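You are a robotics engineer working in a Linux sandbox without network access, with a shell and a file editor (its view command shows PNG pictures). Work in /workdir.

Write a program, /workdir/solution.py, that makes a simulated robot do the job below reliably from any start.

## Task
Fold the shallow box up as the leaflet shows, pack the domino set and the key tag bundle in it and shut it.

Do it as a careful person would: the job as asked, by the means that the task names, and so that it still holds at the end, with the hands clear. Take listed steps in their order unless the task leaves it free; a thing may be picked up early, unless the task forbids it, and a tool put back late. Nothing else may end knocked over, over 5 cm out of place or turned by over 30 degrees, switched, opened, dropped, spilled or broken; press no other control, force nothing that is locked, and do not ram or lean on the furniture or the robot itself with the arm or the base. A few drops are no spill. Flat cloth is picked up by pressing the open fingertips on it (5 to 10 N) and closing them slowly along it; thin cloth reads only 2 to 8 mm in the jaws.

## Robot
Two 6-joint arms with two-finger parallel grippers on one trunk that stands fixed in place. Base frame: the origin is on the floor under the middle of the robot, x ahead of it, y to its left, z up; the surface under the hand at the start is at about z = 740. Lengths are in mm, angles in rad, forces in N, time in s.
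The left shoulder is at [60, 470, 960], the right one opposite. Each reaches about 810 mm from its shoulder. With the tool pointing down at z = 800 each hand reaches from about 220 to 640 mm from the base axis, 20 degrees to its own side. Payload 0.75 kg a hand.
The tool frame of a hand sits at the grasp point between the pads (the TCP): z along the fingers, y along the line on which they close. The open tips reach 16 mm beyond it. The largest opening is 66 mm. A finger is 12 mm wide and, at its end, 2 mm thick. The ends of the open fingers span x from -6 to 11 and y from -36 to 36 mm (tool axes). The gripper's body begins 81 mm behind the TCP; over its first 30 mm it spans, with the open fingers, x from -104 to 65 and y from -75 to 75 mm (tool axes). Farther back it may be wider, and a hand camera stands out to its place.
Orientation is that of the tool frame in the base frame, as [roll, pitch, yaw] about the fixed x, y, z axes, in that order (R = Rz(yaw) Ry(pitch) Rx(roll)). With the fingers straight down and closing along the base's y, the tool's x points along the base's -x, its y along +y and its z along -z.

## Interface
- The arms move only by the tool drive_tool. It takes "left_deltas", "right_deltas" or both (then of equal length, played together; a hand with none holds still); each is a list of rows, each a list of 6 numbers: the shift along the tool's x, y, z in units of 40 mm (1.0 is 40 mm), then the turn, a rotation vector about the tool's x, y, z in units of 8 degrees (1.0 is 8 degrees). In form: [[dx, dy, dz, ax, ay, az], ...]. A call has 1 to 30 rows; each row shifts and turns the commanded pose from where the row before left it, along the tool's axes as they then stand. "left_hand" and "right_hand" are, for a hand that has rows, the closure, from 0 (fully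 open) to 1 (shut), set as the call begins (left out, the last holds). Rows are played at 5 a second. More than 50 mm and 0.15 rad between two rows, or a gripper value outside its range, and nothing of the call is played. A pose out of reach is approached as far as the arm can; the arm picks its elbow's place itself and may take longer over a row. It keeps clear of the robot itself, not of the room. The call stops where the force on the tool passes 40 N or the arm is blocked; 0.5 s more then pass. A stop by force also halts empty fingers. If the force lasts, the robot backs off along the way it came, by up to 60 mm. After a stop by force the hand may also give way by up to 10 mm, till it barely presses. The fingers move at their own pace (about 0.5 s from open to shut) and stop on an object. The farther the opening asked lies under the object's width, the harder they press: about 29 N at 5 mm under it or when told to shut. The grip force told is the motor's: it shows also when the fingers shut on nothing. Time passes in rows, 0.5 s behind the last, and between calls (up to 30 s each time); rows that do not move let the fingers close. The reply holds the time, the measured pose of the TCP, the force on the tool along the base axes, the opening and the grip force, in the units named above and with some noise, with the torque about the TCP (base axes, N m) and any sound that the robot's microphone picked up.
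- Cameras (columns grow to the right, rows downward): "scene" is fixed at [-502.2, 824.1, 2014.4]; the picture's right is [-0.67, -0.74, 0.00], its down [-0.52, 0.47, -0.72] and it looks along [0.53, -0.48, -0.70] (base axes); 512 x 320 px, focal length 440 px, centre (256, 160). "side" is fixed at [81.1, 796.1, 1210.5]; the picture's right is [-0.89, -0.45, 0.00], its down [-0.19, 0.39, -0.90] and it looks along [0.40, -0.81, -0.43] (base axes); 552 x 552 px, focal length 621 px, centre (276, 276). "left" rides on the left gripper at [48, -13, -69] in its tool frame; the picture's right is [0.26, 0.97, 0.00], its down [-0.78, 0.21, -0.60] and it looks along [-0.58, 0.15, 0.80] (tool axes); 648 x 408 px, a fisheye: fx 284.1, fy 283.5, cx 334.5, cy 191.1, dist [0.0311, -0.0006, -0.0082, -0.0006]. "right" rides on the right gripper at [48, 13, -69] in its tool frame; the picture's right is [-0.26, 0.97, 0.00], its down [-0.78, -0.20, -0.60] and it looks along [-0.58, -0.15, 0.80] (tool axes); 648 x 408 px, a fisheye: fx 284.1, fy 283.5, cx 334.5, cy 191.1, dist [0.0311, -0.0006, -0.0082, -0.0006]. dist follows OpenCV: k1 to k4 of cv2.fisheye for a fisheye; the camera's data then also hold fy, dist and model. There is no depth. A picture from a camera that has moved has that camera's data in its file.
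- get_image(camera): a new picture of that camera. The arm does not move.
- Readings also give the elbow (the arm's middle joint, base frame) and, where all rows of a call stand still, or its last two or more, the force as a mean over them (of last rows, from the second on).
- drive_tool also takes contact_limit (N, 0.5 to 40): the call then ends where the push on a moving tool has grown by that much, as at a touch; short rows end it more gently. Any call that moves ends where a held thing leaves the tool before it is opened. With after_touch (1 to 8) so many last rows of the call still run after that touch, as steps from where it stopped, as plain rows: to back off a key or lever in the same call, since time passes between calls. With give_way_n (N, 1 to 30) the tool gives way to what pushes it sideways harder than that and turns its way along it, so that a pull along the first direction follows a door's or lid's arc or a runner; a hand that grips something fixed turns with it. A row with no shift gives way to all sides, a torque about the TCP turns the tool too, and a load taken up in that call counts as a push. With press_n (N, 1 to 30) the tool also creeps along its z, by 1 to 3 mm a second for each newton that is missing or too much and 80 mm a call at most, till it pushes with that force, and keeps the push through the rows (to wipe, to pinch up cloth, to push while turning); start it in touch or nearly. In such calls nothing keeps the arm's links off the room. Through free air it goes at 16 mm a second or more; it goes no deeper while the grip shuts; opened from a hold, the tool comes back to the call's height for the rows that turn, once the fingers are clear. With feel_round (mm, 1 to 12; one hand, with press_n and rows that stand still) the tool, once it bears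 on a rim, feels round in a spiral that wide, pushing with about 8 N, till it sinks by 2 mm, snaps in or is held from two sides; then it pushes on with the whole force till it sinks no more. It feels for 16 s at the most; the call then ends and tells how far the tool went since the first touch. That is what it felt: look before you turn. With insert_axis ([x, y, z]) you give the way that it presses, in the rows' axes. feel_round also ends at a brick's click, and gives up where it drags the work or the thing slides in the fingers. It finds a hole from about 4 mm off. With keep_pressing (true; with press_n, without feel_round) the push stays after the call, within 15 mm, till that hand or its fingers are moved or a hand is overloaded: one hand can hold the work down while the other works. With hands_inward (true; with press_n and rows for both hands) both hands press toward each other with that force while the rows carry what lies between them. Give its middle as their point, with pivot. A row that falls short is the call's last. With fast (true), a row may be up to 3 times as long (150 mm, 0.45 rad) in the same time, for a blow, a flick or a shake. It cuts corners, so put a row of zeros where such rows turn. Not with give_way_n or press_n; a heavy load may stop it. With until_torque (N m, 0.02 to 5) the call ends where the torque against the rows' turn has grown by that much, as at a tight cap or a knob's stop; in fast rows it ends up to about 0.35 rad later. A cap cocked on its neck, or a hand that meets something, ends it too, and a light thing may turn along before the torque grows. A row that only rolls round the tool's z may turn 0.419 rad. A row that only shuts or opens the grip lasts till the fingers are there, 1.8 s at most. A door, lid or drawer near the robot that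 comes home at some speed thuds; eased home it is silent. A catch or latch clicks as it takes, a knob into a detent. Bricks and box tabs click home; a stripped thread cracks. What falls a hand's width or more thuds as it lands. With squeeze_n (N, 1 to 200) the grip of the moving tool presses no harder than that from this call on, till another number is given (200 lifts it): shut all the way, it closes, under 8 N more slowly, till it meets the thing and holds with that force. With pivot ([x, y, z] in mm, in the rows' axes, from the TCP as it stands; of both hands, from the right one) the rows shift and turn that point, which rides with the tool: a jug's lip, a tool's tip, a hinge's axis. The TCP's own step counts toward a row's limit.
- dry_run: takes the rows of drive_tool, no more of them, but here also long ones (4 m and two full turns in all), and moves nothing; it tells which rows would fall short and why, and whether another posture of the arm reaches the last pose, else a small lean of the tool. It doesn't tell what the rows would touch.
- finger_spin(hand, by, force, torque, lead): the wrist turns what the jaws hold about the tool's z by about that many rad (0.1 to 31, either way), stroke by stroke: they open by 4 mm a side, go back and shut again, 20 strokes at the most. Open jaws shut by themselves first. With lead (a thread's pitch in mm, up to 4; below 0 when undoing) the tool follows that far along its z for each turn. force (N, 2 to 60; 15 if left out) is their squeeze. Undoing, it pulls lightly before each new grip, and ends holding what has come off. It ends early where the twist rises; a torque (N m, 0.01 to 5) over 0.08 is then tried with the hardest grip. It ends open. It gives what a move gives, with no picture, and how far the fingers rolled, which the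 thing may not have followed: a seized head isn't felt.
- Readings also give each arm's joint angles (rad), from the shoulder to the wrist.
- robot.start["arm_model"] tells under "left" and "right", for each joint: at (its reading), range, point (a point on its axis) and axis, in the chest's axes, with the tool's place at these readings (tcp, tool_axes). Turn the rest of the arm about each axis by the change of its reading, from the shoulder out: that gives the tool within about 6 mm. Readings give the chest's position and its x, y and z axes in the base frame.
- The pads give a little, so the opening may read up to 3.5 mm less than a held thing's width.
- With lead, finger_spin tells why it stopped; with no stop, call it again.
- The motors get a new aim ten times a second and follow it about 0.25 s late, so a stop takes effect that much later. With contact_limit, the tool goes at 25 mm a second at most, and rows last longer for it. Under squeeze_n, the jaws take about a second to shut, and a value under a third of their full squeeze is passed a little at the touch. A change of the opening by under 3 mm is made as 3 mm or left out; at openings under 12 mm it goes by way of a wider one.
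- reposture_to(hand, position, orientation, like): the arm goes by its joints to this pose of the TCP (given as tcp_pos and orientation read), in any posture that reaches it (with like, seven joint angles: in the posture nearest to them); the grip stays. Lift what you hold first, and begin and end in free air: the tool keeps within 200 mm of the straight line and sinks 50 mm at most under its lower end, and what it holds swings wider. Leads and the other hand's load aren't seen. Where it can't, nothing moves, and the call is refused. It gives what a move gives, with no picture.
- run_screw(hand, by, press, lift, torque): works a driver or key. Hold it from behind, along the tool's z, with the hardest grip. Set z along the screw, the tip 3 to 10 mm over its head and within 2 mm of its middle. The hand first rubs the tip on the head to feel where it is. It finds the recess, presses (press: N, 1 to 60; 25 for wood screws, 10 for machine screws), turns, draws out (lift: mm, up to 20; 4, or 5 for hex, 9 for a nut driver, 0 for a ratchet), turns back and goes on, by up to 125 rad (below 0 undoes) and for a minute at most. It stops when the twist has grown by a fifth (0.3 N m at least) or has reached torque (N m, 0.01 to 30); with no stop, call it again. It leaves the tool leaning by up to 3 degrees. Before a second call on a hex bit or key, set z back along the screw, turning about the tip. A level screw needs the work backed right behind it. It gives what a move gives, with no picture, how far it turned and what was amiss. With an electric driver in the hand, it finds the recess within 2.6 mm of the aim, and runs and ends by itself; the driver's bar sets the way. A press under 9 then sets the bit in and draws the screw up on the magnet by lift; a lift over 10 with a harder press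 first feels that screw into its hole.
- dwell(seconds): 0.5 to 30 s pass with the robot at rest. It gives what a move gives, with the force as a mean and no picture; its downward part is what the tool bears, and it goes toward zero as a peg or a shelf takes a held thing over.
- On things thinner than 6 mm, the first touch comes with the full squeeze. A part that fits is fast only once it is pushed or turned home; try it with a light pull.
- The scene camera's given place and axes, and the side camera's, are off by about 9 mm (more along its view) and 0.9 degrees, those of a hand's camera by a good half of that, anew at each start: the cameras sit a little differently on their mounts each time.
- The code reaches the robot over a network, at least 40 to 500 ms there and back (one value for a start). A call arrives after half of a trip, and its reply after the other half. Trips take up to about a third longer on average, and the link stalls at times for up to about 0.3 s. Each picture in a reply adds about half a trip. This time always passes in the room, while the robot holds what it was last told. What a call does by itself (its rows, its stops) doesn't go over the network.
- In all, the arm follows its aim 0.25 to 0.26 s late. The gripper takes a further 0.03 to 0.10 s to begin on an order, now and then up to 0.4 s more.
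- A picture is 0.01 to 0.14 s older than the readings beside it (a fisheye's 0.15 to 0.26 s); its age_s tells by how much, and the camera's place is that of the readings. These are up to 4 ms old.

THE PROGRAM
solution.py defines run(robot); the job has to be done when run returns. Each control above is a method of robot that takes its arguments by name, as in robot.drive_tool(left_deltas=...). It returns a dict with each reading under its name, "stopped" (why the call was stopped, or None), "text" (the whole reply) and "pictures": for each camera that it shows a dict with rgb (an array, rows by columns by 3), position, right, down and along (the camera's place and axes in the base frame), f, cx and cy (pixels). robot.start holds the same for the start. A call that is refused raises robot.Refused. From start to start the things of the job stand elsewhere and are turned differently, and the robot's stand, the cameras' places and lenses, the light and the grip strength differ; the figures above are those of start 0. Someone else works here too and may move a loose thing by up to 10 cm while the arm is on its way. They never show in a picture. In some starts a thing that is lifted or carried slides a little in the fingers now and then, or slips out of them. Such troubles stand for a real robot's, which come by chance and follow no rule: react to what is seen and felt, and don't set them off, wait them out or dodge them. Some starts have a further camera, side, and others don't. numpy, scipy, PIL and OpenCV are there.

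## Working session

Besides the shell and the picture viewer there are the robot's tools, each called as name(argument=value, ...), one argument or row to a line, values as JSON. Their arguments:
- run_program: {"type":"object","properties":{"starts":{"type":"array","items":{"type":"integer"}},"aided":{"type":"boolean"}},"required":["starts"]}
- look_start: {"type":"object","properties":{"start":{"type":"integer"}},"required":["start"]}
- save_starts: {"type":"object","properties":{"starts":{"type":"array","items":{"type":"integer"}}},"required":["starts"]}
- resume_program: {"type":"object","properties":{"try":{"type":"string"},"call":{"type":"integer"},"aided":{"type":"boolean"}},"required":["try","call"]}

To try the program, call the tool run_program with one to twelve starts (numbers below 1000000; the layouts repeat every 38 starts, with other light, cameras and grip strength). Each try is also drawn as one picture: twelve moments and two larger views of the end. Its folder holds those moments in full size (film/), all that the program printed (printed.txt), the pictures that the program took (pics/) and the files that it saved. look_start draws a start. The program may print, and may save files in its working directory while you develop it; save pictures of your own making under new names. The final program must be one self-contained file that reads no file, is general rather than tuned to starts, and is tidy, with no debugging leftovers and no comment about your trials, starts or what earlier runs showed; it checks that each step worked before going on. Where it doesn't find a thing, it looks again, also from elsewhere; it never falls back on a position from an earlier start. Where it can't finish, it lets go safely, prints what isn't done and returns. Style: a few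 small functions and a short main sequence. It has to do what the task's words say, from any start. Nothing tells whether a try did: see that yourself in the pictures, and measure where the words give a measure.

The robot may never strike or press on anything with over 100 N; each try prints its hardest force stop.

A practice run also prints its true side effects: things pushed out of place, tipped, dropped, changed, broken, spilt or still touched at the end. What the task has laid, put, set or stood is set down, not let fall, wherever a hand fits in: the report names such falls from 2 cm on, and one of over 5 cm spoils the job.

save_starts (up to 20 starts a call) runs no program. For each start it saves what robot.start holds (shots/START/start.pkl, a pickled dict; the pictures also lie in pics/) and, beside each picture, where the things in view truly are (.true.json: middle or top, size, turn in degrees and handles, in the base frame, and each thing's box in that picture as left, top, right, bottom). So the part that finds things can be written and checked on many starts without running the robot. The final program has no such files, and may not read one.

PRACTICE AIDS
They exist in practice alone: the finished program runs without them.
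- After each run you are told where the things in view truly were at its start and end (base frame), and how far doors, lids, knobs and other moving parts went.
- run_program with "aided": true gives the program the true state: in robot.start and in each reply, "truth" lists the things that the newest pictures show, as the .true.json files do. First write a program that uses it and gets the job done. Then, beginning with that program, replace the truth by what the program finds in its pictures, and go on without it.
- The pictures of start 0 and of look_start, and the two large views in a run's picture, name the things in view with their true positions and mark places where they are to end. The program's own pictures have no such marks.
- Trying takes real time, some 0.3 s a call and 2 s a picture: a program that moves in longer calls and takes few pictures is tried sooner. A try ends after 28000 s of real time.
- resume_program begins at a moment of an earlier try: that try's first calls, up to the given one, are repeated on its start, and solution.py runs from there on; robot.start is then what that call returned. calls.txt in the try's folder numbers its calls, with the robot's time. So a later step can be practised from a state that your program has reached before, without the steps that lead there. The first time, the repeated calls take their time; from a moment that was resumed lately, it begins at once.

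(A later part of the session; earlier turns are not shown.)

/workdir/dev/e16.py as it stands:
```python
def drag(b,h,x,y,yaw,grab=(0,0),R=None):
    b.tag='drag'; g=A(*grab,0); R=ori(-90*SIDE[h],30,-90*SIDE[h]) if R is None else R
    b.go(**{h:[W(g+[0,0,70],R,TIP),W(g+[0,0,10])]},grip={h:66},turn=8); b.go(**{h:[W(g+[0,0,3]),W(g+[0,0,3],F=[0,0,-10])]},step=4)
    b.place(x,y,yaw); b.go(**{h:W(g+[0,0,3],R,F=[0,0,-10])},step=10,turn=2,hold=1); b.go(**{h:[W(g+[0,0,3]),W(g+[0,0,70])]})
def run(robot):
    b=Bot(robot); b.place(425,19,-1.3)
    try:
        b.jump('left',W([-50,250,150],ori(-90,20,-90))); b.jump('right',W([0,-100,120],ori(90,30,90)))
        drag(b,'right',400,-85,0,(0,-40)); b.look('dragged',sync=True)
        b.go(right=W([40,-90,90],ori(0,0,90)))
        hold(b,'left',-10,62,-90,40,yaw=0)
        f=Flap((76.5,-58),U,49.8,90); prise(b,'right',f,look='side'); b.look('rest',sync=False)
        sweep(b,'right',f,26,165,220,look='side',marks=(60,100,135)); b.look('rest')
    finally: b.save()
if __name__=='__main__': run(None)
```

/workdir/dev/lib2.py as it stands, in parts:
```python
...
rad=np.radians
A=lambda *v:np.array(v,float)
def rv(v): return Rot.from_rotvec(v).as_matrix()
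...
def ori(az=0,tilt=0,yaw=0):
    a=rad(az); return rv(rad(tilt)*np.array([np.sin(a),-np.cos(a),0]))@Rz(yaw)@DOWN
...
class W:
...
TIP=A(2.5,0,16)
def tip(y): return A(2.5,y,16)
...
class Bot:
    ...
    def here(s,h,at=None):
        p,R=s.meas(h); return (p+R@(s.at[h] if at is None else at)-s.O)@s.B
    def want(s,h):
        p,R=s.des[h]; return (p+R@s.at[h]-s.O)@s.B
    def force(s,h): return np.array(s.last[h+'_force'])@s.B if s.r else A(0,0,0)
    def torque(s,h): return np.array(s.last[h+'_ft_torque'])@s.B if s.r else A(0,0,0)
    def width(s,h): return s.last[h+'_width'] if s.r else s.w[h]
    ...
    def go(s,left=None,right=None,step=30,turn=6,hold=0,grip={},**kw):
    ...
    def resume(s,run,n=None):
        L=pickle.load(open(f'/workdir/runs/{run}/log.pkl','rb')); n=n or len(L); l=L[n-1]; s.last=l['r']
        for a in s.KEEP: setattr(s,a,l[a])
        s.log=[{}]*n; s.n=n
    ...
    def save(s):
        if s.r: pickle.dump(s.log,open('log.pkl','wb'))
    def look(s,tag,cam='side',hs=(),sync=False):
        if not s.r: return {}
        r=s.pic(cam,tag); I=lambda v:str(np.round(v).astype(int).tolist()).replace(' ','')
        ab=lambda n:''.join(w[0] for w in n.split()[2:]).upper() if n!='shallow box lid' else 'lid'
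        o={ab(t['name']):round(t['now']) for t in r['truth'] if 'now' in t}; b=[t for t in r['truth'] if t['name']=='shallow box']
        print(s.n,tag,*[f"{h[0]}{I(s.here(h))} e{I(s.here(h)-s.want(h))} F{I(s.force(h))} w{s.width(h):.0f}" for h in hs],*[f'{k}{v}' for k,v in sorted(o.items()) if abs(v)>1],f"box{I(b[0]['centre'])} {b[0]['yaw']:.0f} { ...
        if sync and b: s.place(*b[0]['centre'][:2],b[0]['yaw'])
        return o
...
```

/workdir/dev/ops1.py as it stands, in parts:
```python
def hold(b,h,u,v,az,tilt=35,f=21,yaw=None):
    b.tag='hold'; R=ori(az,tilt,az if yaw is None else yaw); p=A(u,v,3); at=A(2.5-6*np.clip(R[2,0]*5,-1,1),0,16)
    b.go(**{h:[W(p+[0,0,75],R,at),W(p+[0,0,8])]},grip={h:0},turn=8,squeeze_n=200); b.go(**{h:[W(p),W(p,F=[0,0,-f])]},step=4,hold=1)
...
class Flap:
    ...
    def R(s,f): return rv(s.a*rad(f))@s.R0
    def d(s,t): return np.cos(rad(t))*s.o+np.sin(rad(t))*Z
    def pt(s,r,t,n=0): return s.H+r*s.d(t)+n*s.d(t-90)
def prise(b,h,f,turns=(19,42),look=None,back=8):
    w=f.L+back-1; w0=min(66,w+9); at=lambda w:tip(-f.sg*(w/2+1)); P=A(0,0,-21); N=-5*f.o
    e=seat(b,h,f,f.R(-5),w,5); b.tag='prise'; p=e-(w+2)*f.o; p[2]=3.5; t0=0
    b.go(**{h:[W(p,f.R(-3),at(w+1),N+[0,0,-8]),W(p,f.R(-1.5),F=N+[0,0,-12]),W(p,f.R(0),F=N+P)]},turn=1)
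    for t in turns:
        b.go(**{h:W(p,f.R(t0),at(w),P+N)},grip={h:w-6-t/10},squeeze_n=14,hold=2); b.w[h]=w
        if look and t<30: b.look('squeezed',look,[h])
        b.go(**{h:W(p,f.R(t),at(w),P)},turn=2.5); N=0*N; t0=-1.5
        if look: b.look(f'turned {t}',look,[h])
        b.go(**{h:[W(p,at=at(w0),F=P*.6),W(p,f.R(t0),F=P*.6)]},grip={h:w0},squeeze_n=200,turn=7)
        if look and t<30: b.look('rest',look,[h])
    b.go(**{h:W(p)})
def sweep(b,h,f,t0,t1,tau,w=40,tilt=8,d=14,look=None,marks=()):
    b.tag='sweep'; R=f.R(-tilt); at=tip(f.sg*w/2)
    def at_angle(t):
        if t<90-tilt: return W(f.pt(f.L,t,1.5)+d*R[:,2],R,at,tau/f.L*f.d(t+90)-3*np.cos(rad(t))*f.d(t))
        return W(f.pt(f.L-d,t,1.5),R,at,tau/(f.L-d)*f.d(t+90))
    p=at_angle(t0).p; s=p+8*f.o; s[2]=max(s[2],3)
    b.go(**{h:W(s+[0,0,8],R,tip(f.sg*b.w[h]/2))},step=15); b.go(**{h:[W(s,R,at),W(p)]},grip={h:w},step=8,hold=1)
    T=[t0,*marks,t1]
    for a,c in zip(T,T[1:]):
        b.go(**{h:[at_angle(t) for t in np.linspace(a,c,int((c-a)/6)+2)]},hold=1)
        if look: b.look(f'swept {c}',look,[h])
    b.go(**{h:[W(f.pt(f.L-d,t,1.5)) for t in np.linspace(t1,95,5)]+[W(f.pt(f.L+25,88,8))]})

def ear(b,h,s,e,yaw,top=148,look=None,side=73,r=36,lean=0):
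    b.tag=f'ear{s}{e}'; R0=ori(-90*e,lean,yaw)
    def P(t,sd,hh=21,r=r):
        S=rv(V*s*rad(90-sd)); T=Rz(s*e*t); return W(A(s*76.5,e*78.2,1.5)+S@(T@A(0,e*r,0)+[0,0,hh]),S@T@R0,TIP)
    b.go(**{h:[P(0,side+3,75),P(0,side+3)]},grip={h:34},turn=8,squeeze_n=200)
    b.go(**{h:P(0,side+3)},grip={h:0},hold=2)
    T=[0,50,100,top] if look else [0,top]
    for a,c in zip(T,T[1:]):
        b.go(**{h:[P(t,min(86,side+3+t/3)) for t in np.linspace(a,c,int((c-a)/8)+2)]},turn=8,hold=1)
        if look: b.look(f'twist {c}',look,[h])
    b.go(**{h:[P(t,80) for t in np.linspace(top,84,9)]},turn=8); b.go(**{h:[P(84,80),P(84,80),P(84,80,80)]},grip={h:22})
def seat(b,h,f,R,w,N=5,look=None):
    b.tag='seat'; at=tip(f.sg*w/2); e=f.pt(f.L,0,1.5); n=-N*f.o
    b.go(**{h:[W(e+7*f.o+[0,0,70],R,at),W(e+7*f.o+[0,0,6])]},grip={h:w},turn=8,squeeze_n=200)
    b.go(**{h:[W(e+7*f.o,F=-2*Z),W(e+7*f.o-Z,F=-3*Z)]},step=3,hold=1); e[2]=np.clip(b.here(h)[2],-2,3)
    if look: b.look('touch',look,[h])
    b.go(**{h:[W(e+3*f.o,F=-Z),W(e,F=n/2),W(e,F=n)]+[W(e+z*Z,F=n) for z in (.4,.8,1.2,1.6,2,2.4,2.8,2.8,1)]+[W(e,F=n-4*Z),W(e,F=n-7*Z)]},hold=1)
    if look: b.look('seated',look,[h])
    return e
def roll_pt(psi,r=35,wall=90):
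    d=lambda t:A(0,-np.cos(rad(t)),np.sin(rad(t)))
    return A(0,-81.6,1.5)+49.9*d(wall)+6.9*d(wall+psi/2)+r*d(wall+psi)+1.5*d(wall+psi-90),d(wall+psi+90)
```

```bash
cd /workdir
python - <<'E'
s=open('dev/ops1.py').read()
a=s.index("def prise("); c=s.index('def sweep')
s=s[:a]+'''def prise(b,h,f,top=44,look=None):
    b.tag='prise'; w0=min(66,f.L+16); w=f.L-1; at=lambda w:tip(-f.sg*(w/2+1)); P=A(0,0,-19); p=f.pt(-8,0,-1.5); t=-5.4*58/w0
    b.go(**{h:[W(p+[0,0,70],f.R(t),at(w0)),W(p+[0,0,9])]},grip={h:w0},turn=8,squeeze_n=200); b.go(**{h:[W(p+2*Z),W(p+2*Z,F=P)]},step=4,hold=1); C=[]
    for i in range(12 if b.r else 0):
        cop=-1000*b.torque(h)@f.a/b.force(h)[2]; C.append(round(cop))
        if cop>5: break
        t+=.45; b.go(**{h:W(p+2*Z*max(0,1-i/4),f.R(t),F=P)})
    d0=b.here(h,at(w0))[2]-b.here(h,tip(f.sg*(w0/2+1)))[2]; p=f.pt(-2,0,-1.5)
    b.go(**{h:W(p,f.R(t),at(w),P)},grip={h:f.L-3.5},squeeze_n=22,hold=4); w=b.width(h); q=b.here(h,at(w)); d1=q[2]-b.here(h,tip(f.sg*(w/2+1)))[2]
    if b.r: print(C,round(t,1),round(d0,1),round(d1,1),'w-L',round(w-f.L,1),b.last[h+'_grip_force'],(q-p).round(1),b.force(h).round())
    p[:2]=q[:2]; b.go(**{h:W(p,f.R(top),at(w),P)},grip={h:f.L-9},squeeze_n=10,turn=2.5)
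    if b.r: print('   w-L',round(b.width(h)-f.L,1),b.last[h+'_grip_force'])
    b.go(**{h:[W(p,at=at(w0),F=P*.6),W(p,f.R(5),F=P*.6),W(p),W(p+[0,0,70])]},grip={h:w0},squeeze_n=200,turn=7)
'''+s[c:]
open('dev/ops1.py','w').write(s)
s=open('dev/e16.py').read()
a=s.index("        b.go(right=W([40"); c=s.index('    finally')
s=s[:a]+'''        for h,f in (('right',Flap((76.5,-58),U,49.8,90)),('right',Flap((-76.5,-58),-U,49.8,90)),('right',Flap((0,-138.4),-V,47.1,0)),('left',Flap((72,222),U,41.3,-90)),('left',Flap((-72,222),-U,41.3,-90)),('left',Flap((0,284.6),V,40.4,0))):
            prise(b,h,f); b.look('rest',sync=True)
'''+s[c:]
open('dev/e22.py','w').write(s.replace("W([-50,250,150],ori(-90,20,-90))","W([0,180,150],ori(0,0,-90))"))
E
cat dev/kin.py dev/lib2.py dev/ops1.py dev/e22.py > solution.py && python solution.py
```

```text
(no output)
```

run_program(
  starts=[0],
  aided=true,
)

```text
start 0: the program ran to its end; ended at 115 s after 64 calls; force stops 0; side effects: none; picture: runs/035_start0/film.png
truly, at the start (base frame, mm): shallow box middle [425.0, 19.0, 741.0], turned -1.0 degrees; domino set middle [440.0, -317.0, 753.0], turned -164.0 degrees; shallow box inside top [425.0, 21.0, 743.0], turned -1.0 degrees; key tag bundle middle [505.0, 373.0, 752.0], turned 163.0 degrees; shallow box left front ear middle [321.0, -86.0, 741.0], turned to -0.0 degrees (shut 90.0, open 0.0); shallow box front wall middle [423.0, -87.0, 741.0], turned to -0.0 degrees (shut 90.0, open 0.0); shallow box wall top middle [422.0, -116.0, 741.0], turned to -0.0 degrees (shut 90.0, open 0.0); shallow box inner wall middle [421.0, -144.0, 741.0], turned to 0.0 degrees (shut 90.0, open 0.0); shallow box left side middle [323.0, 22.0, 741.0], turned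 to -0.0 degrees (shut 90.0, open 0.0); shallow box right front ear middle [524.0, -90.0, 741.0], turned to -0.0 degrees (shut 90.0, open 0.0); shallow box left back ear middle [326.0, 128.0, 741.0], turned to 0.0 degrees (shut 90.0, open 0.0); shallow box right side middle [527.0, 17.0, 741.0], turned to -0.0 degrees (shut 90.0, open 0.0); shallow box back wall middle [427.0, 126.0, 741.0], turned to -0.0 degrees (shut 90.0, open 0.0); shallow box left lid wing middle [339.0, 233.0, 741.0], turned to 0.0 degrees (shut 90.0, open 0.0); shallow box lid middle [430.0, 228.0, 741.0], turned to 0.0 degrees (shut 90.0, open 0.0); shallow box right back ear middle [529.0, 123.0, 741.0], turned to 0.0 degrees (shut 90.0, open 0.0)
truly, at the end (base frame, mm): shallow box middle [401.0, -75.0, 742.0], turned -2.0 degrees; domino set middle [440.0, -317.0, 753.0], turned -164.0 degrees; shallow box inside top [401.0, -73.0, 743.0], turned -2.0 degrees; key tag bundle middle [505.0, 373.0, 752.0], turned 163.0 degrees; shallow box lid flap middle [413.0, 229.0, 748.0], turned to 17.4 degrees (shut 90.0, open 0.0); shallow box inner wall middle [395.0, -237.0, 748.0], turned to 14.8 degrees (shut 90.0, open 0.0); shallow box wall top middle [396.0, -210.0, 742.0], turned to 0.5 degrees (shut 90.0, open 0.0); shallow box front wall middle [397.0, -181.0, 742.0], turned to -0.0 degrees (shut 90.0, open 0.0); shallow box lid middle [409.0, 133.0, 741.0], turned to 0.0 degrees (shut 90.0, open 0.0); shallow box left front ear middle [297.0, -178.0, 750.0], turned to 0.3 degrees (shut 90.0, open 0.0); shallow box right front ear middle [497.0, -186.0, 749.0], turned to -0.1 degrees (shut 90.0, open 0.0); shallow box left lid wing middle [319.0, 140.0, 748.0], turned to 19.9 degrees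 (shut 90.0, open 0.0); shallow box right lid wing middle [499.0, 133.0, 747.0], turned to 17.9 degrees (shut 90.0, open 0.0); shallow box left side middle [301.0, -71.0, 749.0], turned to 18.4 degrees (shut 90.0, open 0.0); shallow box right side middle [501.0, -79.0, 749.0], turned to 18.0 degrees (shut 90.0, open 0.0); shallow box back wall middle [405.0, 32.0, 741.0], turned to 0.0 degrees (shut 90.0, open 0.0)
truly, parts that move: shallow box left front ear turns from 90 (shut) to 0 (open) degrees: -0 at the start, -0 to 0.3 on the way, 0.3 at the end; shallow box front wall turns from 90 (shut) to 0 (open) degrees: -0 at the start, -0.1 to 0.8 on the way, -0 at the end; shallow box wall top turns from 90 (shut) to 0 (open) degrees: -0 at the start, -0 to 8.4 on the way, 0.5 at the end; shallow box inner wall turns from 90 (shut) to 0 (open) degrees: 0 at the start, -0.1 to 40.4 on the way, 14.8 at the end; shallow box left side turns from 90 (shut) to 0 (open) degrees: -0 at the start, -0 to 46.7 on the way, 18.4 at the end; shallow box right front ear turns from 90 (shut) to 0 (open) degrees: -0 at the start, -0.1 to -0 on the way, -0.1 at the end; shallow box left back ear turns from 90 (shut) to 0 (open) degrees: 0 at the start, 0 to 0 on the way, 0 at the end; shallow box right side turns from 90 (shut) to 0 (open) degrees: -0 at the start, -0 to 46.3 on the way, 18 at the end
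7 dragged box[400,-73,742] -2 0
[-34, -30, -29, -27, 40] -3.0 2.8 2.2 w-L -1.5 7.4 [2.5 -1.7 -0.2] [4 2 7]
   w-L -3.0 8.4
17 rest RS18 box[398,-72,742] -3 0
[38] -4.8 5.2 4.1 w-L 1.9 14.4 [2 -1.1 0.2] [-3 -4 23]
   w-L -3.0 8.4
23 rest LS18 box[401,-74,742] -4 0
[-24, -28, -30, -30, -20, 19] -2.7 2.8 2.2 w-L 6.2 20.4 [-2.2 2.2 -0.4] [-4 -4 22]
   w-L 2.5 7.6
34 rest IW15 LS18 RS18 box[400,-75,742] -4 0
[-25, -20, -19, -22, -21, -22, -17, 37] -2.3 2.6 1.5 w-L -0.1 8.7 [0.3 2.3 -0.9] [7 -3 10]
   w-L -2.2 7.1
47 rest IW15 LS18 RLW18 RS18 box[401,-76,742] -2 0
[35] -5.5 5.0 3.9 w-L 2.2 17.7 [2 2.3 -0.9] [-5 5 25]
   w-L -2.1 8.5
53 rest IW15 LLW20 LS18 RLW18 box[401,-76,742] -2 0
[-28, -25, -25, -27, -26, 32] -3.3 2.7 2.0 w-L 2.2 17.5 [-1.6 1.8 -1.6] [-2 2 22]
   w-L -1.3 8.2
64 rest IW15 LF17 LLW20 LS18 RLW18 RS18 box[401,-75,742] -2 0
```

```bash
cd /workdir
cat >> dev/ops1.py <<'E'
def roll(b,h,look=None):
    f=Flap((0,-138.4),-V,47.1,0); L=lambda t:look and b.look(t,look,[h])
    b.tag='under'; b.go(**{h:[W([0,-197,70],f.R(-33),TIP),W([0,-195,4])]},grip={h:0},turn=8); b.go(**{h:W([0,-168,4])},step=8); L('under')
    def P(wall,psi,r,tilt,F=3,w=0):
        p,n=roll_pt(psi,r,wall); return W(p-2*n,f.R(tilt),tip(-f.sg*w/2),F*n)
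    for t0 in (0,45):
        b.go(**{h:[P(t,22+t*.12,29,-33+t*.33) for t in np.arange(t0,t0+46,5)]},hold=1); L(f'wall {t0+45}')
    b.go(**{h:[P(90,t,31,0,4) for t in range(40,91,10)]},hold=1); L('psi 90')
    b.go(**{h:[P(90,90,32,0,4,46)]},grip={h:46},step=10,hold=1); L('open')
    for psi,w in ((118,40),(140,32),(158,24)):
        b.go(**{h:[P(90,psi,33,0,4,w)]},grip={h:w},step=6,hold=1); L(f'psi {psi}')
    b.go(**{h:W([0,-78,17],None,TIP)},grip={h:0},step=6,hold=2); L('pinch')
    if b.r: print([l for l in b.last['text'].split('\n') if 'sound' in l or 'click' in l])
    b.go(**{h:W([0,-78,6],None,TIP)},grip={h:20},step=6); b.go(**{h:W([0,-78,6])},grip={h:0},hold=3); L('pinch2')
    if b.r: print([l for l in b.last['text'].split('\n') if 'sound' in l or 'click' in l])
E
cat > dev/e23.py <<'E'
def run(robot):
    b=Bot(robot); b.resume('035_start0',64)
    try:
        hold(b,'left',0,64,-90,40,yaw=0)
        for s in (1,-1):
            f=Flap((76.5*s,-58),s*U,49.8,90); b.go(right=W(f.pt(55,18)+[0,0,60],f.R(-8),tip(f.sg*20)),grip={'right':40},turn=8)
            sweep(b,'right',f,18,143,200,d=12); b.go(right=W(b.want('right')+[0,0,30])); b.look('rest',sync=True)
        ear(b,'right',1,-1,90,top=156); ear(b,'right',-1,-1,-90,top=156); b.look('rest',sync=True)
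        roll(b,'right','side')
        b.go(right=[W([0,-78,6]),W([0,-78,6]),W([0,-78,100])],grip={'right':30}); b.look('rest',sync=True)
    finally: b.save()
if __name__=='__main__': run(None)
E
cat dev/kin.py dev/lib2.py dev/ops1.py dev/e23.py > solution.py && python solution.py
```

```text
! sweep {'r joint': (0.12, array([0.6, 1.1, 0.7, 0.1, 1.4, -0.9]))}
! sweep {'r joint': (0.11, array([0.6, 1.1, 0.7, 0.1, 1.4, -0.9]))}
! sweep {'r joint': (0.15, array([0.6, 1.1, 0.8, 0.1, 1.4, -0.9]))}
```

resume_program(
  try="035_start0",
  call=64,
  aided=true,
)

```text
start 0: the program ran to its end; ended at 197 s after 41 calls; force stops 1, the hardest at 44 N; side effects: flat box is still touched; flat box inner is still touched; picture: runs/036_start0/film.png
truly, at the start (base frame, mm): shallow box middle [425.0, 19.0, 741.0], turned -1.0 degrees; domino set middle [440.0, -317.0, 753.0], turned -164.0 degrees; shallow box inside top [425.0, 21.0, 743.0], turned -1.0 degrees; key tag bundle middle [505.0, 373.0, 752.0], turned 163.0 degrees; shallow box left front ear middle [321.0, -86.0, 741.0], turned to -0.0 degrees (shut 90.0, open 0.0); shallow box front wall middle [423.0, -87.0, 741.0], turned to -0.0 degrees (shut 90.0, open 0.0); shallow box wall top middle [422.0, -116.0, 741.0], turned to -0.0 degrees (shut 90.0, open 0.0); shallow box inner wall middle [421.0, -144.0, 741.0], turned to 0.0 degrees (shut 90.0, open 0.0); shallow box left side middle [323.0, 22.0, 741.0], turned to -0.0 degrees (shut 90.0, open 0.0); shallow box right front ear middle [524.0, -90.0, 741.0], turned to -0.0 degrees (shut 90.0, open 0.0); shallow box left back ear middle [326.0, 128.0, 741.0], turned to 0.0 degrees (shut 90.0, open 0.0); shallow box right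 side middle [527.0, 17.0, 741.0], turned to -0.0 degrees (shut 90.0, open 0.0); shallow box back wall middle [427.0, 126.0, 741.0], turned to -0.0 degrees (shut 90.0, open 0.0); shallow box left lid wing middle [339.0, 233.0, 741.0], turned to 0.0 degrees (shut 90.0, open 0.0); shallow box lid middle [430.0, 228.0, 741.0], turned to 0.0 degrees (shut 90.0, open 0.0); shallow box right back ear middle [529.0, 123.0, 741.0], turned to 0.0 degrees (shut 90.0, open 0.0)
truly, at the end (base frame, mm): shallow box middle [402.0, -71.0, 741.0], turned -1.0 degrees; domino set middle [440.0, -317.0, 753.0], turned -164.0 degrees; shallow box inside top [402.0, -69.0, 743.0], turned -1.0 degrees; key tag bundle middle [505.0, 373.0, 752.0], turned 163.0 degrees; shallow box inner wall middle [401.0, -120.0, 798.0], turned to 59.4 degrees (shut 90.0, open 0.0); shallow box wall top middle [401.0, -146.0, 794.0], turned to 22.3 degrees (shut 90.0, open 0.0); shallow box back wall middle [404.0, 36.0, 742.0], turned to 0.2 degrees (shut 90.0, open 0.0); shallow box front wall middle [401.0, -150.0, 767.0], turned to 95.6 degrees (shut 90.0, open 0.0); shallow box left front ear middle [343.0, -133.0, 772.0], turned to 120.1 degrees (shut 90.0, open 0.0); shallow box right front ear middle [460.0, -134.0, 772.0], turned to 122.5 degrees (shut 90.0, open 0.0); shallow box left back ear middle [322.0, 37.0, 766.0], turned to -0.5 degrees (shut 90.0, open 0.0); shallow box right back ear middle [487.0, 34.0, 766.0], turned to -1.1 degrees (shut 90.0, open 0.0); shallow box left side middle [320.0, -69.0, 766.0], turned to 76.4 degrees (shut 90.0, open 0.0); shallow box right side middle [485.0, -72.0, 766.0], turned to 75.7 degrees (shut 90.0, open 0.0); shallow box lid middle [406.0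, 137.0, 742.0], turned to -0.3 degrees (shut 90.0, open 0.0); shallow box left lid wing middle [316.0, 142.0, 748.0], turned to 19.9 degrees (shut 90.0, open 0.0)
truly, parts that move: shallow box left front ear turns from 90 (shut) to 0 (open) degrees: -0 at the start, -9.6 to 147.9 on the way, 120.1 at the end; shallow box front wall turns from 90 (shut) to 0 (open) degrees: -0 at the start, -0.1 to 97.1 on the way, 95.6 at the end; shallow box wall top turns from 90 (shut) to 0 (open) degrees: -0 at the start, -0.4 to 22.3 on the way, 22.3 at the end; shallow box inner wall turns from 90 (shut) to 0 (open) degrees: 0 at the start, -0.1 to 66.1 on the way, 59.4 at the end; shallow box left side turns from 90 (shut) to 0 (open) degrees: -0 at the start, -0 to 139.9 on the way, 76.4 at the end; shallow box right front ear turns from 90 (shut) to 0 (open) degrees: -0 at the start, -2.4 to 147.9 on the way, 122.5 at the end; shallow box left back ear turns from 90 (shut) to 0 (open) degrees: 0 at the start, -9.5 to 0 on the way, -0.5 at the end; shallow box right side turns from 90 (shut) to 0 (open) degrees: -0 at the start, -0 to 135.9 on the way, 75.7 at the end
73 rest IW15 LLW20 LS18 RLW18 RS71 box[400,-74,741] -3 0
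80 rest IW15 LLW20 LS72 RLW18 RS71 box[400,-73,741] -2 0
91 rest IW15 LFE79 LLW20 LS72 RFE78 RS71 box[399,-73,741] -2 0
94 under r[2,-184,1] e[2,-16,-3] F[-11,-15,12] w0 IW13 LFE79 LLW20 LS72 RFE78 RS71 box[400,-72,741] -2 0
96 wall 45 r[3,-131,74] e[3,2,5] F[2,-2,-2] w0 FW33 IW41 LFE79 LLW20 LS72 RFE78 RS71 WT14 box[401,-71,741] -1 0
98 wall 90 r[-5,-63,85] e[-5,4,1] F[-1,-3,1] w0 FW88 IW32 LFE90 LLW20 LS70 RFE90 RS69 WT8 box[401,-71,741] -1 0
100 psi 90 r[-5,-41,68] e[-5,5,8] F[-9,-5,16] w0 FW97 IW53 LFE114 LLW20 LS72 RFE114 RS72 WT16 box[401,-71,741] -1 0
102 open r[1,-39,68] e[1,6,9] F[3,5,8] w46 FW89 IW61 LFE106 LLW20 LS72 RFE109 RS70 WT18 box[402,-71,741] -1 0
104 psi 118 r[1,-32,61] e[1,13,18] F[-4,4,21] w41 FW96 IW66 LFE119 LLW20 LS76 RFE122 RS75 WT15 box[402,-71,741] -1 0
STOP 104 under stopped in row 4 (right hand): the force on the tool passed its limit at 44 N (the reading
```

```bash
cd /workdir
cat > dev/e24.py <<'E'
def run(robot):
    b=Bot(robot); b.resume('036_start0',80)
    try:
        h='right'; f=Flap((-76.5,-40),-U,49.8,90); R=f.R(0); at=tip(f.sg*20)
        b.go(right=[W(f.pt(44,65,3)+[0,0,50],R,at),W(f.pt(44,65,3))])
        b.go(right=[W(f.pt(43,t,1.5),F=(t-70)/14*f.d(t+90)) for t in range(72,141,6)]); b.look('140','side',[h])
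        for t,F in ((144,10),(148,15),(152,20),(156,24),(160,27)):
            b.go(right=W(f.pt(43,t,1.5),F=F*f.d(t+90+15)),hold=2); b.look(f'{t}','side',[h])
            if robot and np.linalg.norm(b.force(h))>31: break
        b.go(right=[W(f.pt(43,t,1.5),F=(t-70)/14*f.d(t+90)) for t in range(150,90,-6)]+[W(f.pt(43,70,5)),W(f.pt(100,80,5))]); b.look('rest')
    finally: b.save()
if __name__=='__main__': run(None)
E
cat dev/kin.py dev/lib2.py dev/ops1.py dev/e24.py > solution.py && python solution.py
```

```text
!  {'hands': (9.0, 'rail-d405')}
!  {'hands': (7.0, 'rail-d405')}
!  {'hands': (5.0, 'rail-d405')}
!  {'hands': (4.0, 'rail-d405')}
!  {'hands': (2.0, 'rail-d405')}
!  {'hands': (0.79, 'rail-d405')}
!  {'hands': (4.0, 'rail-d405')}
```

resume_program(
  try="036_start0",
  call=80,
  aided=true,
)

```text
start 0: the program ran to its end; ended at 163 s after 15 calls; force stops 0; side effects: flat box is still touched; picture: runs/037_start0/film.png
truly, at the start (base frame, mm): shallow box middle [425.0, 19.0, 741.0], turned -1.0 degrees; domino set middle [440.0, -317.0, 753.0], turned -164.0 degrees; shallow box inside top [425.0, 21.0, 743.0], turned -1.0 degrees; key tag bundle middle [505.0, 373.0, 752.0], turned 163.0 degrees; shallow box left front ear middle [321.0, -86.0, 741.0], turned to -0.0 degrees (shut 90.0, open 0.0); shallow box front wall middle [423.0, -87.0, 741.0], turned to -0.0 degrees (shut 90.0, open 0.0); shallow box wall top middle [422.0, -116.0, 741.0], turned to -0.0 degrees (shut 90.0, open 0.0); shallow box inner wall middle [421.0, -144.0, 741.0], turned to 0.0 degrees (shut 90.0, open 0.0); shallow box left side middle [323.0, 22.0, 741.0], turned to -0.0 degrees (shut 90.0, open 0.0); shallow box right front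 ear middle [524.0, -90.0, 741.0], turned to -0.0 degrees (shut 90.0, open 0.0); shallow box left back ear middle [326.0, 128.0, 741.0], turned to 0.0 degrees (shut 90.0, open 0.0); shallow box right side middle [527.0, 17.0, 741.0], turned to -0.0 degrees (shut 90.0, open 0.0); shallow box back wall middle [427.0, 126.0, 741.0], turned to -0.0 degrees (shut 90.0, open 0.0); shallow box left lid wing middle [339.0, 233.0, 741.0], turned to 0.0 degrees (shut 90.0, open 0.0); shallow box lid middle [430.0, 228.0, 741.0], turned to 0.0 degrees (shut 90.0, open 0.0); shallow box right back ear middle [529.0, 123.0, 741.0], turned to 0.0 degrees (shut 90.0, open 0.0)
truly, at the end (base frame, mm): shallow box middle [400.0, -73.0, 741.0], turned -2.0 degrees; domino set middle [440.0, -317.0, 753.0], turned -164.0 degrees; shallow box inside top [400.0, -71.0, 743.0], turned -2.0 degrees; key tag bundle middle [505.0, 373.0, 752.0], turned 163.0 degrees; shallow box back wall middle [404.0, 34.0, 741.0], turned to 0.0 degrees (shut 90.0, open 0.0); shallow box right back ear middle [489.0, 30.0, 765.0], turned to -1.1 degrees (shut 90.0, open 0.0); shallow box left side middle [325.0, -70.0, 767.0], turned to 93.4 degrees (shut 90.0, open 0.0); shallow box left back ear middle [310.0, 29.0, 768.0], turned to -40.9 degrees (shut 90.0, open 0.0); shallow box left front ear middle [303.0, -170.0, 768.0], turned to -40.9 degrees (shut 90.0, open 0.0); shallow box right side middle [485.0, -76.0, 765.0], turned to 70.9 degrees (shut 90.0, open 0.0); shallow box lid middle [407.0, 135.0, 741.0], turned to -0.0 degrees (shut 90.0, open 0.0); shallow box front wall middle [397.0, -180.0, 741.0], turned to -0.0 degrees (shut 90.0, open 0.0); shallow box left lid wing middle [317.0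, 141.0, 748.0], turned to 19.9 degrees (shut 90.0, open 0.0); shallow box right lid wing middle [498.0, 135.0, 747.0], turned to 17.9 degrees (shut 90.0, open 0.0); shallow box wall top middle [396.0, -208.0, 742.0], turned to 0.5 degrees (shut 90.0, open 0.0); shallow box inner wall middle [395.0, -235.0, 748.0], turned to 14.8 degrees (shut 90.0, open 0.0)
truly, parts that move: shallow box left front ear turns from 90 (shut) to 0 (open) degrees: -0 at the start, -78.9 to 0.3 on the way, -40.9 at the end; shallow box front wall turns from 90 (shut) to 0 (open) degrees: -0 at the start, -0 to -0 on the way, -0 at the end; shallow box wall top turns from 90 (shut) to 0 (open) degrees: -0 at the start, -0 to 0.5 on the way, 0.5 at the end; shallow box inner wall turns from 90 (shut) to 0 (open) degrees: 0 at the start, 0 to 14.8 on the way, 14.8 at the end; shallow box left side turns from 90 (shut) to 0 (open) degrees: -0 at the start, -0 to 161.5 on the way, 93.4 at the end; shallow box right front ear turns from 90 (shut) to 0 (open) degrees: -0 at the start, -2.4 to -0 on the way, -1.1 at the end; shallow box left back ear turns from 90 (shut) to 0 (open) degrees: 0 at the start, -78.9 to 0 on the way, -40.9 at the end; shallow box right side turns from 90 (shut) to 0 (open) degrees: -0 at the start, -0 to 135.9 on the way, 70.9 at the end
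83 140 r[-41,-45,32] e[5,-5,1] F[-7,-5,7] w41 IW15 LBE-6 LFE-6 LLW20 LS138 RS71 box[400,-73,741] -2 0
85 144 r[-37,-44,28] e[5,-4,0] F[-6,-3,11] w41 IW15 LBE-22 LFE-22 LLW20 LS145 RS71 box[400,-73,741] -2 0
87 148 r[-35,-44,25] e[6,-4,-1] F[-5,0,13] w41 IW15 LBE-39 LFE-39 LLW20 LS150 RS71 box[400,-73,741] -2 0
89 152 r[-32,-44,18] e[7,-4,-5] F[-2,4,10] w41 IW15 LBE-71 LFE-71 LLW20 LS159 RS71 box[400,-73,741] -2 0
91 156 r[-31,-45,17] e[7,-5,-4] F[-3,1,18] w41 IW15 LBE-78 LFE-78 LLW20 LS161 RS71 box[400,-73,741] -2 0
93 160 r[-31,-45,17] e[5,-5,-1] F[-4,-3,26] w41 IW15 LBE-79 LFE-79 LLW20 LS162 RS71 box[400,-73,741] -2 0
95 rest IW15 LBE-41 LFE-41 LLW20 LS93 RLW18 RS71 box[400,-73,741] -2 0
```

```bash
cd /workdir
python - <<'E'
s=open('dev/ops1.py').read()
a=s.index("def sweep("); c=s.index('def ear')
s=s[:a]+'''def sweep(b,h,f,t0,t1,push=9,w=40,tilt=8,d=11,look=None):
    b.tag='sweep'; R=f.R(-tilt); at=tip(f.sg*w/2)
    def at_angle(t):
        tau=22+t; extra=-push*np.clip((t-t1+22)/22,0,1)*Z
        if t<90-tilt: return W(f.pt(f.L,t,1.5)+d*R[:,2],R,at,tau/f.L*f.d(t+90)-3*np.cos(rad(t))*f.d(t))
        return W(f.pt(f.L-d,t,1.5),R,at,tau/(f.L-d)*f.d(t+90)+extra)
    p=at_angle(t0).p; p[2]=max(p[2],5); s=p+8*f.o
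    b.go(**{h:[W(s+[0,0,65],R,at),W(s+[0,0,12])]},grip={h:w},turn=8)
    b.go(**{h:[W(s),W(p)]+[at_angle(t) for t in np.linspace(t0+6,t1,int((t1-t0)/6))]},step=8,hold=1)
    if look: b.look(f'swept',look,[h])
    b.go(**{h:[W(f.pt(f.L-d,t,1.5),F=(t-90)/20*f.d(t+90)) for t in np.linspace(t1-10,95,5)]+[W(f.pt(f.L-d,80,3)),W(f.pt(f.L+45,84,3))]})
'''+s[c:]
s=s.replace("def ear(b,h,s,e,yaw,top=148,look=None,side=73,r=36,lean=0):","def ear(b,h,s,e,yaw,top=150,look=None,side=90,r=36,lean=0,t0=-18):")
s=s.replace("b.go(**{h:[P(0,side+3,75),P(0,side+3)]},grip={h:34},turn=8,squeeze_n=200)\n    b.go(**{h:P(0,side+3)},grip={h:0},hold=2)","b.go(**{h:[P(t0,side,75),P(t0,side)]},grip={h:58},turn=8,squeeze_n=200)\n    b.go(**{h:P(t0,side)},grip={h:0},hold=2)")
s=s.replace("T=[0,50,100,top] if look else [0,top]","T=[t0,top]").replace("min(86,side+3+t/3)","88").replace("[P(t,80) for t in np.linspace(top,84,9)]","[P(t,88) for t in np.linspace(top,84,9)]").replace("[P(84,80),P(84,80),P(84,80,80)]","[P(84,88),P(84,88),P(84,88,80)]")
s=s.replace("W([0,-195,4])]},grip={h:0},turn=8); b.go(**{h:W([0,-168,4])},step=8)","W([0,-195,7])]},grip={h:0},turn=8); b.go(**{h:W([0,-170,7])},step=8)")
open('dev/ops1.py','w').write(s)
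E
cat > dev/e23.py <<'E'
def run(robot):
    b=Bot(robot); b.resume('035_start0',64)
    try:
        hold(b,'left',0,64,-90,40,yaw=0)
        for s in (1,-1):
            sweep(b,'right',Flap((76.5*s,-58),s*U,49.8,90),18,163,look='side'); b.look('rest',sync=True)
        ear(b,'right',1,-1,90,look='side'); ear(b,'right',-1,-1,-90,look='side'); b.look('rest',sync=True)
        roll(b,'right','side')
        b.go(right=[W([0,-78,6]),W([0,-78,6]),W([0,-78,100])],grip={'right':30}); b.look('rest',sync=True)
    finally: b.save()
if __name__=='__main__': run(None)
E
cat dev/kin.py dev/lib2.py dev/ops1.py dev/e23.py > solution.py && python solution.py
```

```text
! sweep {'r joint': (0.13, array([0.6, 1.1, 0.7, 0.1, 1.4, -0.9]))}
! sweep {'r joint': (0.12, array([0.6, 1.1, 0.7, 0.1, 1.4, -0.9]))}
```

resume_program(
  try="035_start0",
  call=64,
  aided=true,
)

```text
start 0: the program ran to its end; ended at 192 s after 39 calls; force stops 1, the hardest at 48 N; side effects: flat box is still touched; flat box inner is still touched; picture: runs/038_start0/film.png
truly, at the start (base frame, mm): shallow box middle [425.0, 19.0, 741.0], turned -1.0 degrees; domino set middle [440.0, -317.0, 753.0], turned -164.0 degrees; shallow box inside top [425.0, 21.0, 743.0], turned -1.0 degrees; key tag bundle middle [505.0, 373.0, 752.0], turned 163.0 degrees; shallow box left front ear middle [321.0, -86.0, 741.0], turned to -0.0 degrees (shut 90.0, open 0.0); shallow box front wall middle [423.0, -87.0, 741.0], turned to -0.0 degrees (shut 90.0, open 0.0); shallow box wall top middle [422.0, -116.0, 741.0], turned to -0.0 degrees (shut 90.0, open 0.0); shallow box inner wall middle [421.0, -144.0, 741.0], turned to 0.0 degrees (shut 90.0, open 0.0); shallow box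 left side middle [323.0, 22.0, 741.0], turned to -0.0 degrees (shut 90.0, open 0.0); shallow box right front ear middle [524.0, -90.0, 741.0], turned to -0.0 degrees (shut 90.0, open 0.0); shallow box left back ear middle [326.0, 128.0, 741.0], turned to 0.0 degrees (shut 90.0, open 0.0); shallow box right side middle [527.0, 17.0, 741.0], turned to -0.0 degrees (shut 90.0, open 0.0); shallow box back wall middle [427.0, 126.0, 741.0], turned to -0.0 degrees (shut 90.0, open 0.0); shallow box left lid wing middle [339.0, 233.0, 741.0], turned to 0.0 degrees (shut 90.0, open 0.0); shallow box lid middle [430.0, 228.0, 741.0], turned to 0.0 degrees (shut 90.0, open 0.0); shallow box right back ear middle [529.0, 123.0, 741.0], turned to 0.0 degrees (shut 90.0, open 0.0)
truly, at the end (base frame, mm): shallow box middle [403.0, -71.0, 741.0], turned -1.0 degrees; domino set middle [440.0, -317.0, 753.0], turned -164.0 degrees; shallow box inside top [403.0, -69.0, 743.0], turned -1.0 degrees; key tag bundle middle [505.0, 373.0, 752.0], turned 163.0 degrees; shallow box inner wall middle [402.0, -124.0, 799.0], turned to 75.6 degrees (shut 90.0, open 0.0); shallow box wall top middle [402.0, -150.0, 795.0], turned to 11.3 degrees (shut 90.0, open 0.0); shallow box back wall middle [404.0, 36.0, 742.0], turned to 0.1 degrees (shut 90.0, open 0.0); shallow box front wall middle [402.0, -152.0, 767.0], turned to 91.8 degrees (shut 90.0, open 0.0); shallow box left front ear middle [349.0, -145.0, 772.0], turned to 97.3 degrees (shut 90.0, open 0.0); shallow box right front ear middle [455.0, -146.0, 772.0], turned to 97.2 degrees (shut 90.0, open 0.0); shallow box right back ear middle [491.0, 34.0, 765.0], turned to -10.5 degrees (shut 90.0, open 0.0); shallow box left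 back ear middle [308.0, 33.0, 763.0], turned to -30.4 degrees (shut 90.0, open 0.0); shallow box right side middle [484.0, -72.0, 766.0], turned to 78.2 degrees (shut 90.0, open 0.0); shallow box left side middle [321.0, -70.0, 766.0], turned to 78.2 degrees (shut 90.0, open 0.0); shallow box lid middle [405.0, 138.0, 742.0], turned to -0.1 degrees (shut 90.0, open 0.0); shallow box right lid wing middle [495.0, 140.0, 747.0], turned to 17.9 degrees (shut 90.0, open 0.0)
truly, parts that move: shallow box left front ear turns from 90 (shut) to 0 (open) degrees: -0 at the start, -39.7 to 145.7 on the way, 97.3 at the end; shallow box front wall turns from 90 (shut) to 0 (open) degrees: -0 at the start, -0 to 93.2 on the way, 91.8 at the end; shallow box wall top turns from 90 (shut) to 0 (open) degrees: -0 at the start, -0.6 to 13.8 on the way, 11.3 at the end; shallow box inner wall turns from 90 (shut) to 0 (open) degrees: 0 at the start, 0 to 86.3 on the way, 75.6 at the end; shallow box left side turns from 90 (shut) to 0 (open) degrees: -0 at the start, -0 to 150.9 on the way, 78.2 at the end; shallow box right front ear turns from 90 (shut) to 0 (open) degrees: -0 at the start, -24.2 to 147.8 on the way, 97.2 at the end; shallow box left back ear turns from 90 (shut) to 0 (open) degrees: 0 at the start, -39.7 to 0 on the way, -30.4 at the end; shallow box right side turns from 90 (shut) to 0 (open) degrees: -0 at the start, -0 to 145.9 on the way, 78.2 at the end
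69 swept r[47,-60,24] e[7,-2,9] F[1,-2,23] w40 IW15 LLW20 LS18 RBE-24 RFE-24 RS146 box[400,-74,741] -3 0
71 rest IW15 LLW20 LS18 RBE-10 RFE-10 RLW18 RS76 box[400,-74,741] -3 0
74 swept r[-39,-57,23] e[1,1,8] F[-7,-7,26] w41 IW15 LBE-40 LFE-40 LLW20 LS151 RBE-10 RFE-10 RS76 box[400,-73,741] -2 0
76 rest IW15 LBE-30 LFE-30 LLW20 LS78 RBE-10 RLW18 RS76 box[400,-73,741] -2 0
80 twist 150 r[59,-46,27] e[0,1,3] F[0,0,0] w2 IW15 LBE-30 LFE-30 LLW20 LS78 RBE-10 RFE148 RS88 box[400,-73,741] -2 0
86 twist 150 r[-56,-50,24] e[3,-3,1] F[-2,-4,6] w2 IW15 LBE-30 LFE146 LLW20 LS87 RBE-10 RFE78 RS76 box[400,-73,741] -2 0
89 rest IW15 LBE-30 LFE78 LLW20 LS79 RBE-10 RFE78 RS76 box[400,-73,741] -2 0
92 under r[3,-184,4] e[3,-14,-3] F[-5,-10,4] w0 IW13 LBE-30 LFE78 LLW20 LS79 RBE-10 RFE78 RS76 box[401,-72,741] -2 0
94 wall 45 r[-1,-128,73] e[-1,4,4] F[1,-2,-1] w0 FW32 IW44 LBE-30 LFE78 LLW20 LS79 RBE-10 RFE78 RS76 WT14 box[402,-71,741] -1 0
96 wall 90 r[-5,-62,86] e[-5,5,2] F[-3,-3,2] w0 FW86 IW36 LBE-30 LFE88 LLW20 LS77 RBE-10 RFE88 RS73 WT9 box[402,-71,741] -1 0
98 psi 90 r[-6,-41,65] e[-6,4,5] F[-8,-4,12] w0 FW93 IW64 LBE-30 LFE104 LLW20 LS77 RBE-10 RFE102 RS76 WT13 box[402,-71,741] -1 0
100 open r[1,-42,64] e[1,2,4] F[2,4,4] w46 FW83 IW79 LBE-30 LFE88 LLW20 LS78 RBE-10 RFE89 RS77 WT12 box[403,-71,741] -1 0
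102 psi 118 r[1,-42,60] e[1,3,18] F[-9,-2,26] w41 FW84 IW86 LBE-30 LFE92 LLW20 LS78 RBE-10 RFE92 RS78 WT9 box[403,-71,741] -1 0
STOP 102 under stopped in row 4 (right hand): the force on the tool passed its limit at 48 N (the reading
```

```bash
cd /workdir
python - <<'E'
s=open('dev/ops1.py').read()
a=s.index("def sweep("); c=s.index('def ear')
s=s[:a]+'''def sweep(b,h,f,t0,t1,yaw,push=12,tilt=8,look=None,over=0):
    b.tag='sweep'; R0=ori(0,0,yaw); at=A(8 if R0[:,0]@f.o<0 else -5,0,16)
    def at_angle(t):
        R=rv(f.a*rad(-tilt*np.clip((150-t)/60,0,1)))@R0; face=rv(f.a*rad(10))@R[:,2]
        tau=22+t; extra=-push*np.clip((t-t1+22)/22,0,1)*Z; d=np.interp(t,[0,30,110,140],[8,11,9,3-over])
        if t<100-tilt: return W(f.pt(f.L,t,1.5)+d*face,R,at,tau/f.L*f.d(t+90)-3*np.cos(rad(t))*f.d(t))
        return W(f.pt(f.L-d,t,1.5),R,at,tau/(f.L-d)*f.d(t+90)+extra)
    x=at_angle(t0); p=x.p; p[2]=max(p[2],6); s=p+8*f.o
    b.go(**{h:[W(s+[0,0,65],x.R,at),W(s+[0,0,12])]},grip={h:0},turn=8)
    b.go(**{h:[W(s),W(p)]+[at_angle(t) for t in np.linspace(t0+6,t1,int((t1-t0)/6))]},step=8,hold=1)
    if look: b.look(f'swept',look,[h])
    x=at_angle(t1); b.go(**{h:W(x.p,F=x.F)},hold=8)
    if look: b.look(f'held',look,[h])
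    b.go(**{h:[W(f.pt(f.L-6,t,1.5),F=(t-90)/20*f.d(t+90)) for t in np.linspace(t1-10,95,5)]+[W(f.pt(f.L-6,76,3)),W(f.pt(f.L+45,84,8))]})
'''+s[c:]
a=s.index("    b.tag='under'"); c=s.index("    b.go(**{h:[P(90,t,31")
s=s[:a]+'''    def P(wall,psi,r,tilt,F=3,w=0):
        p,n=roll_pt(psi,r,wall); return W(p-2*n,f.R(tilt),tip(-f.sg*w/2),F*n)
    def E(t):
        psi=np.interp(t,[0,30,90],[15,35,42]); p,n=roll_pt(psi,47.1,t); tilt=np.interp(t,[0,50,90],[-30,-25,0]); d=np.interp(t,[0,30,90],[6,12,16]); k=np.clip((t+psi-tilt-117)/10,0,1)
        edge=p+d*f.R(tilt+27)[:,2]+2*f.R(tilt)[:,1]*f.sg; deep=roll_pt(psi,47.1-d,t)[0]-2*n
        return W(edge+k*(deep-edge),f.R(tilt),TIP,(.5+t/60)*f.d(t+90)-2*np.cos(rad(t))*f.d(t))
    b.tag='wall'; p=E(0).p; b.go(**{h:[W(p+[0,-8,70],f.R(-30),TIP),W(p+[0,-8,10])]},grip={h:0},turn=8); b.go(**{h:[W(p-8*V),E(0)]},step=5); L('under')
    for t0 in (0,30,60):
        b.go(**{h:[E(t) for t in np.arange(t0+3,t0+31,3)]},hold=1); L(f'wall {t0+30}')
'''+s[c:].replace("range(40,91,10)","range(50,91,10)")
open('dev/ops1.py','w').write(s)
E
sed -i "s/,18,163,look/,18,163,0,look/; s/ear(b,'right',1,-1,90,look='side'); ear(b,'right',-1,-1,-90,look='side')/ear(b,'right',1,-1,90); ear(b,'right',-1,-1,-90)/" dev/e23.py; cat dev/kin.py dev/lib2.py dev/ops1.py dev/e23.py > solution.py && python solution.py
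```

```text
Traceback (most recent call last):
  File "/workdir/solution.py", line 234, in <module>
    if __name__=='__main__': run(None)
                             ~~~^^^^^^
  File "/workdir/solution.py", line 229, in run
    sweep(b,'right',Flap((76.5*s,-58),s*U,49.8,90),18,163,0,look='side'); b.look('rest',sync=True)
    ~~~~~^^^^^^^^^^^^^^^^^^^^^^^^^^^^^^^^^^^^^^^^^^^^^^^^^^^^^^^^^^^^^^^
  File "/workdir/solution.py", line 177, in sweep
    b.go(**{h:[W(s+[0,0,65],x.R,at),W(s+[0,0,12])]},grip={h:0},turn=8)
    ~~~~^^^^^^^^^^^^^^^^^^^^^^^^^^^^^^^^^^^^^^^^^^^^^^^^^^^^^^^^^^^^^^
  File "/workdir/solution.py", line 108, in go
    assert q1 is not None and (q1>QLO).all() and (q1<QHI).all() and abs(q1-q).max()<.6,(s.tag,h,x.round(),R[:,2].round(2),q.round(2),q1)
           ^^^^^^^^^^^^^^^^^^^^^^^^^^^^^^^^^^^^^^^^^^^^^^^^^^^^^^^^^^^^^^^^^^^^^^^^^^^
AssertionError: ('sweep', 'right', array([532, -139, 811]), array([-0.14, 0, -0.99]), array([0.58, 0.99, 0.75, 0.06, 1.51, 0.61]), None)
```

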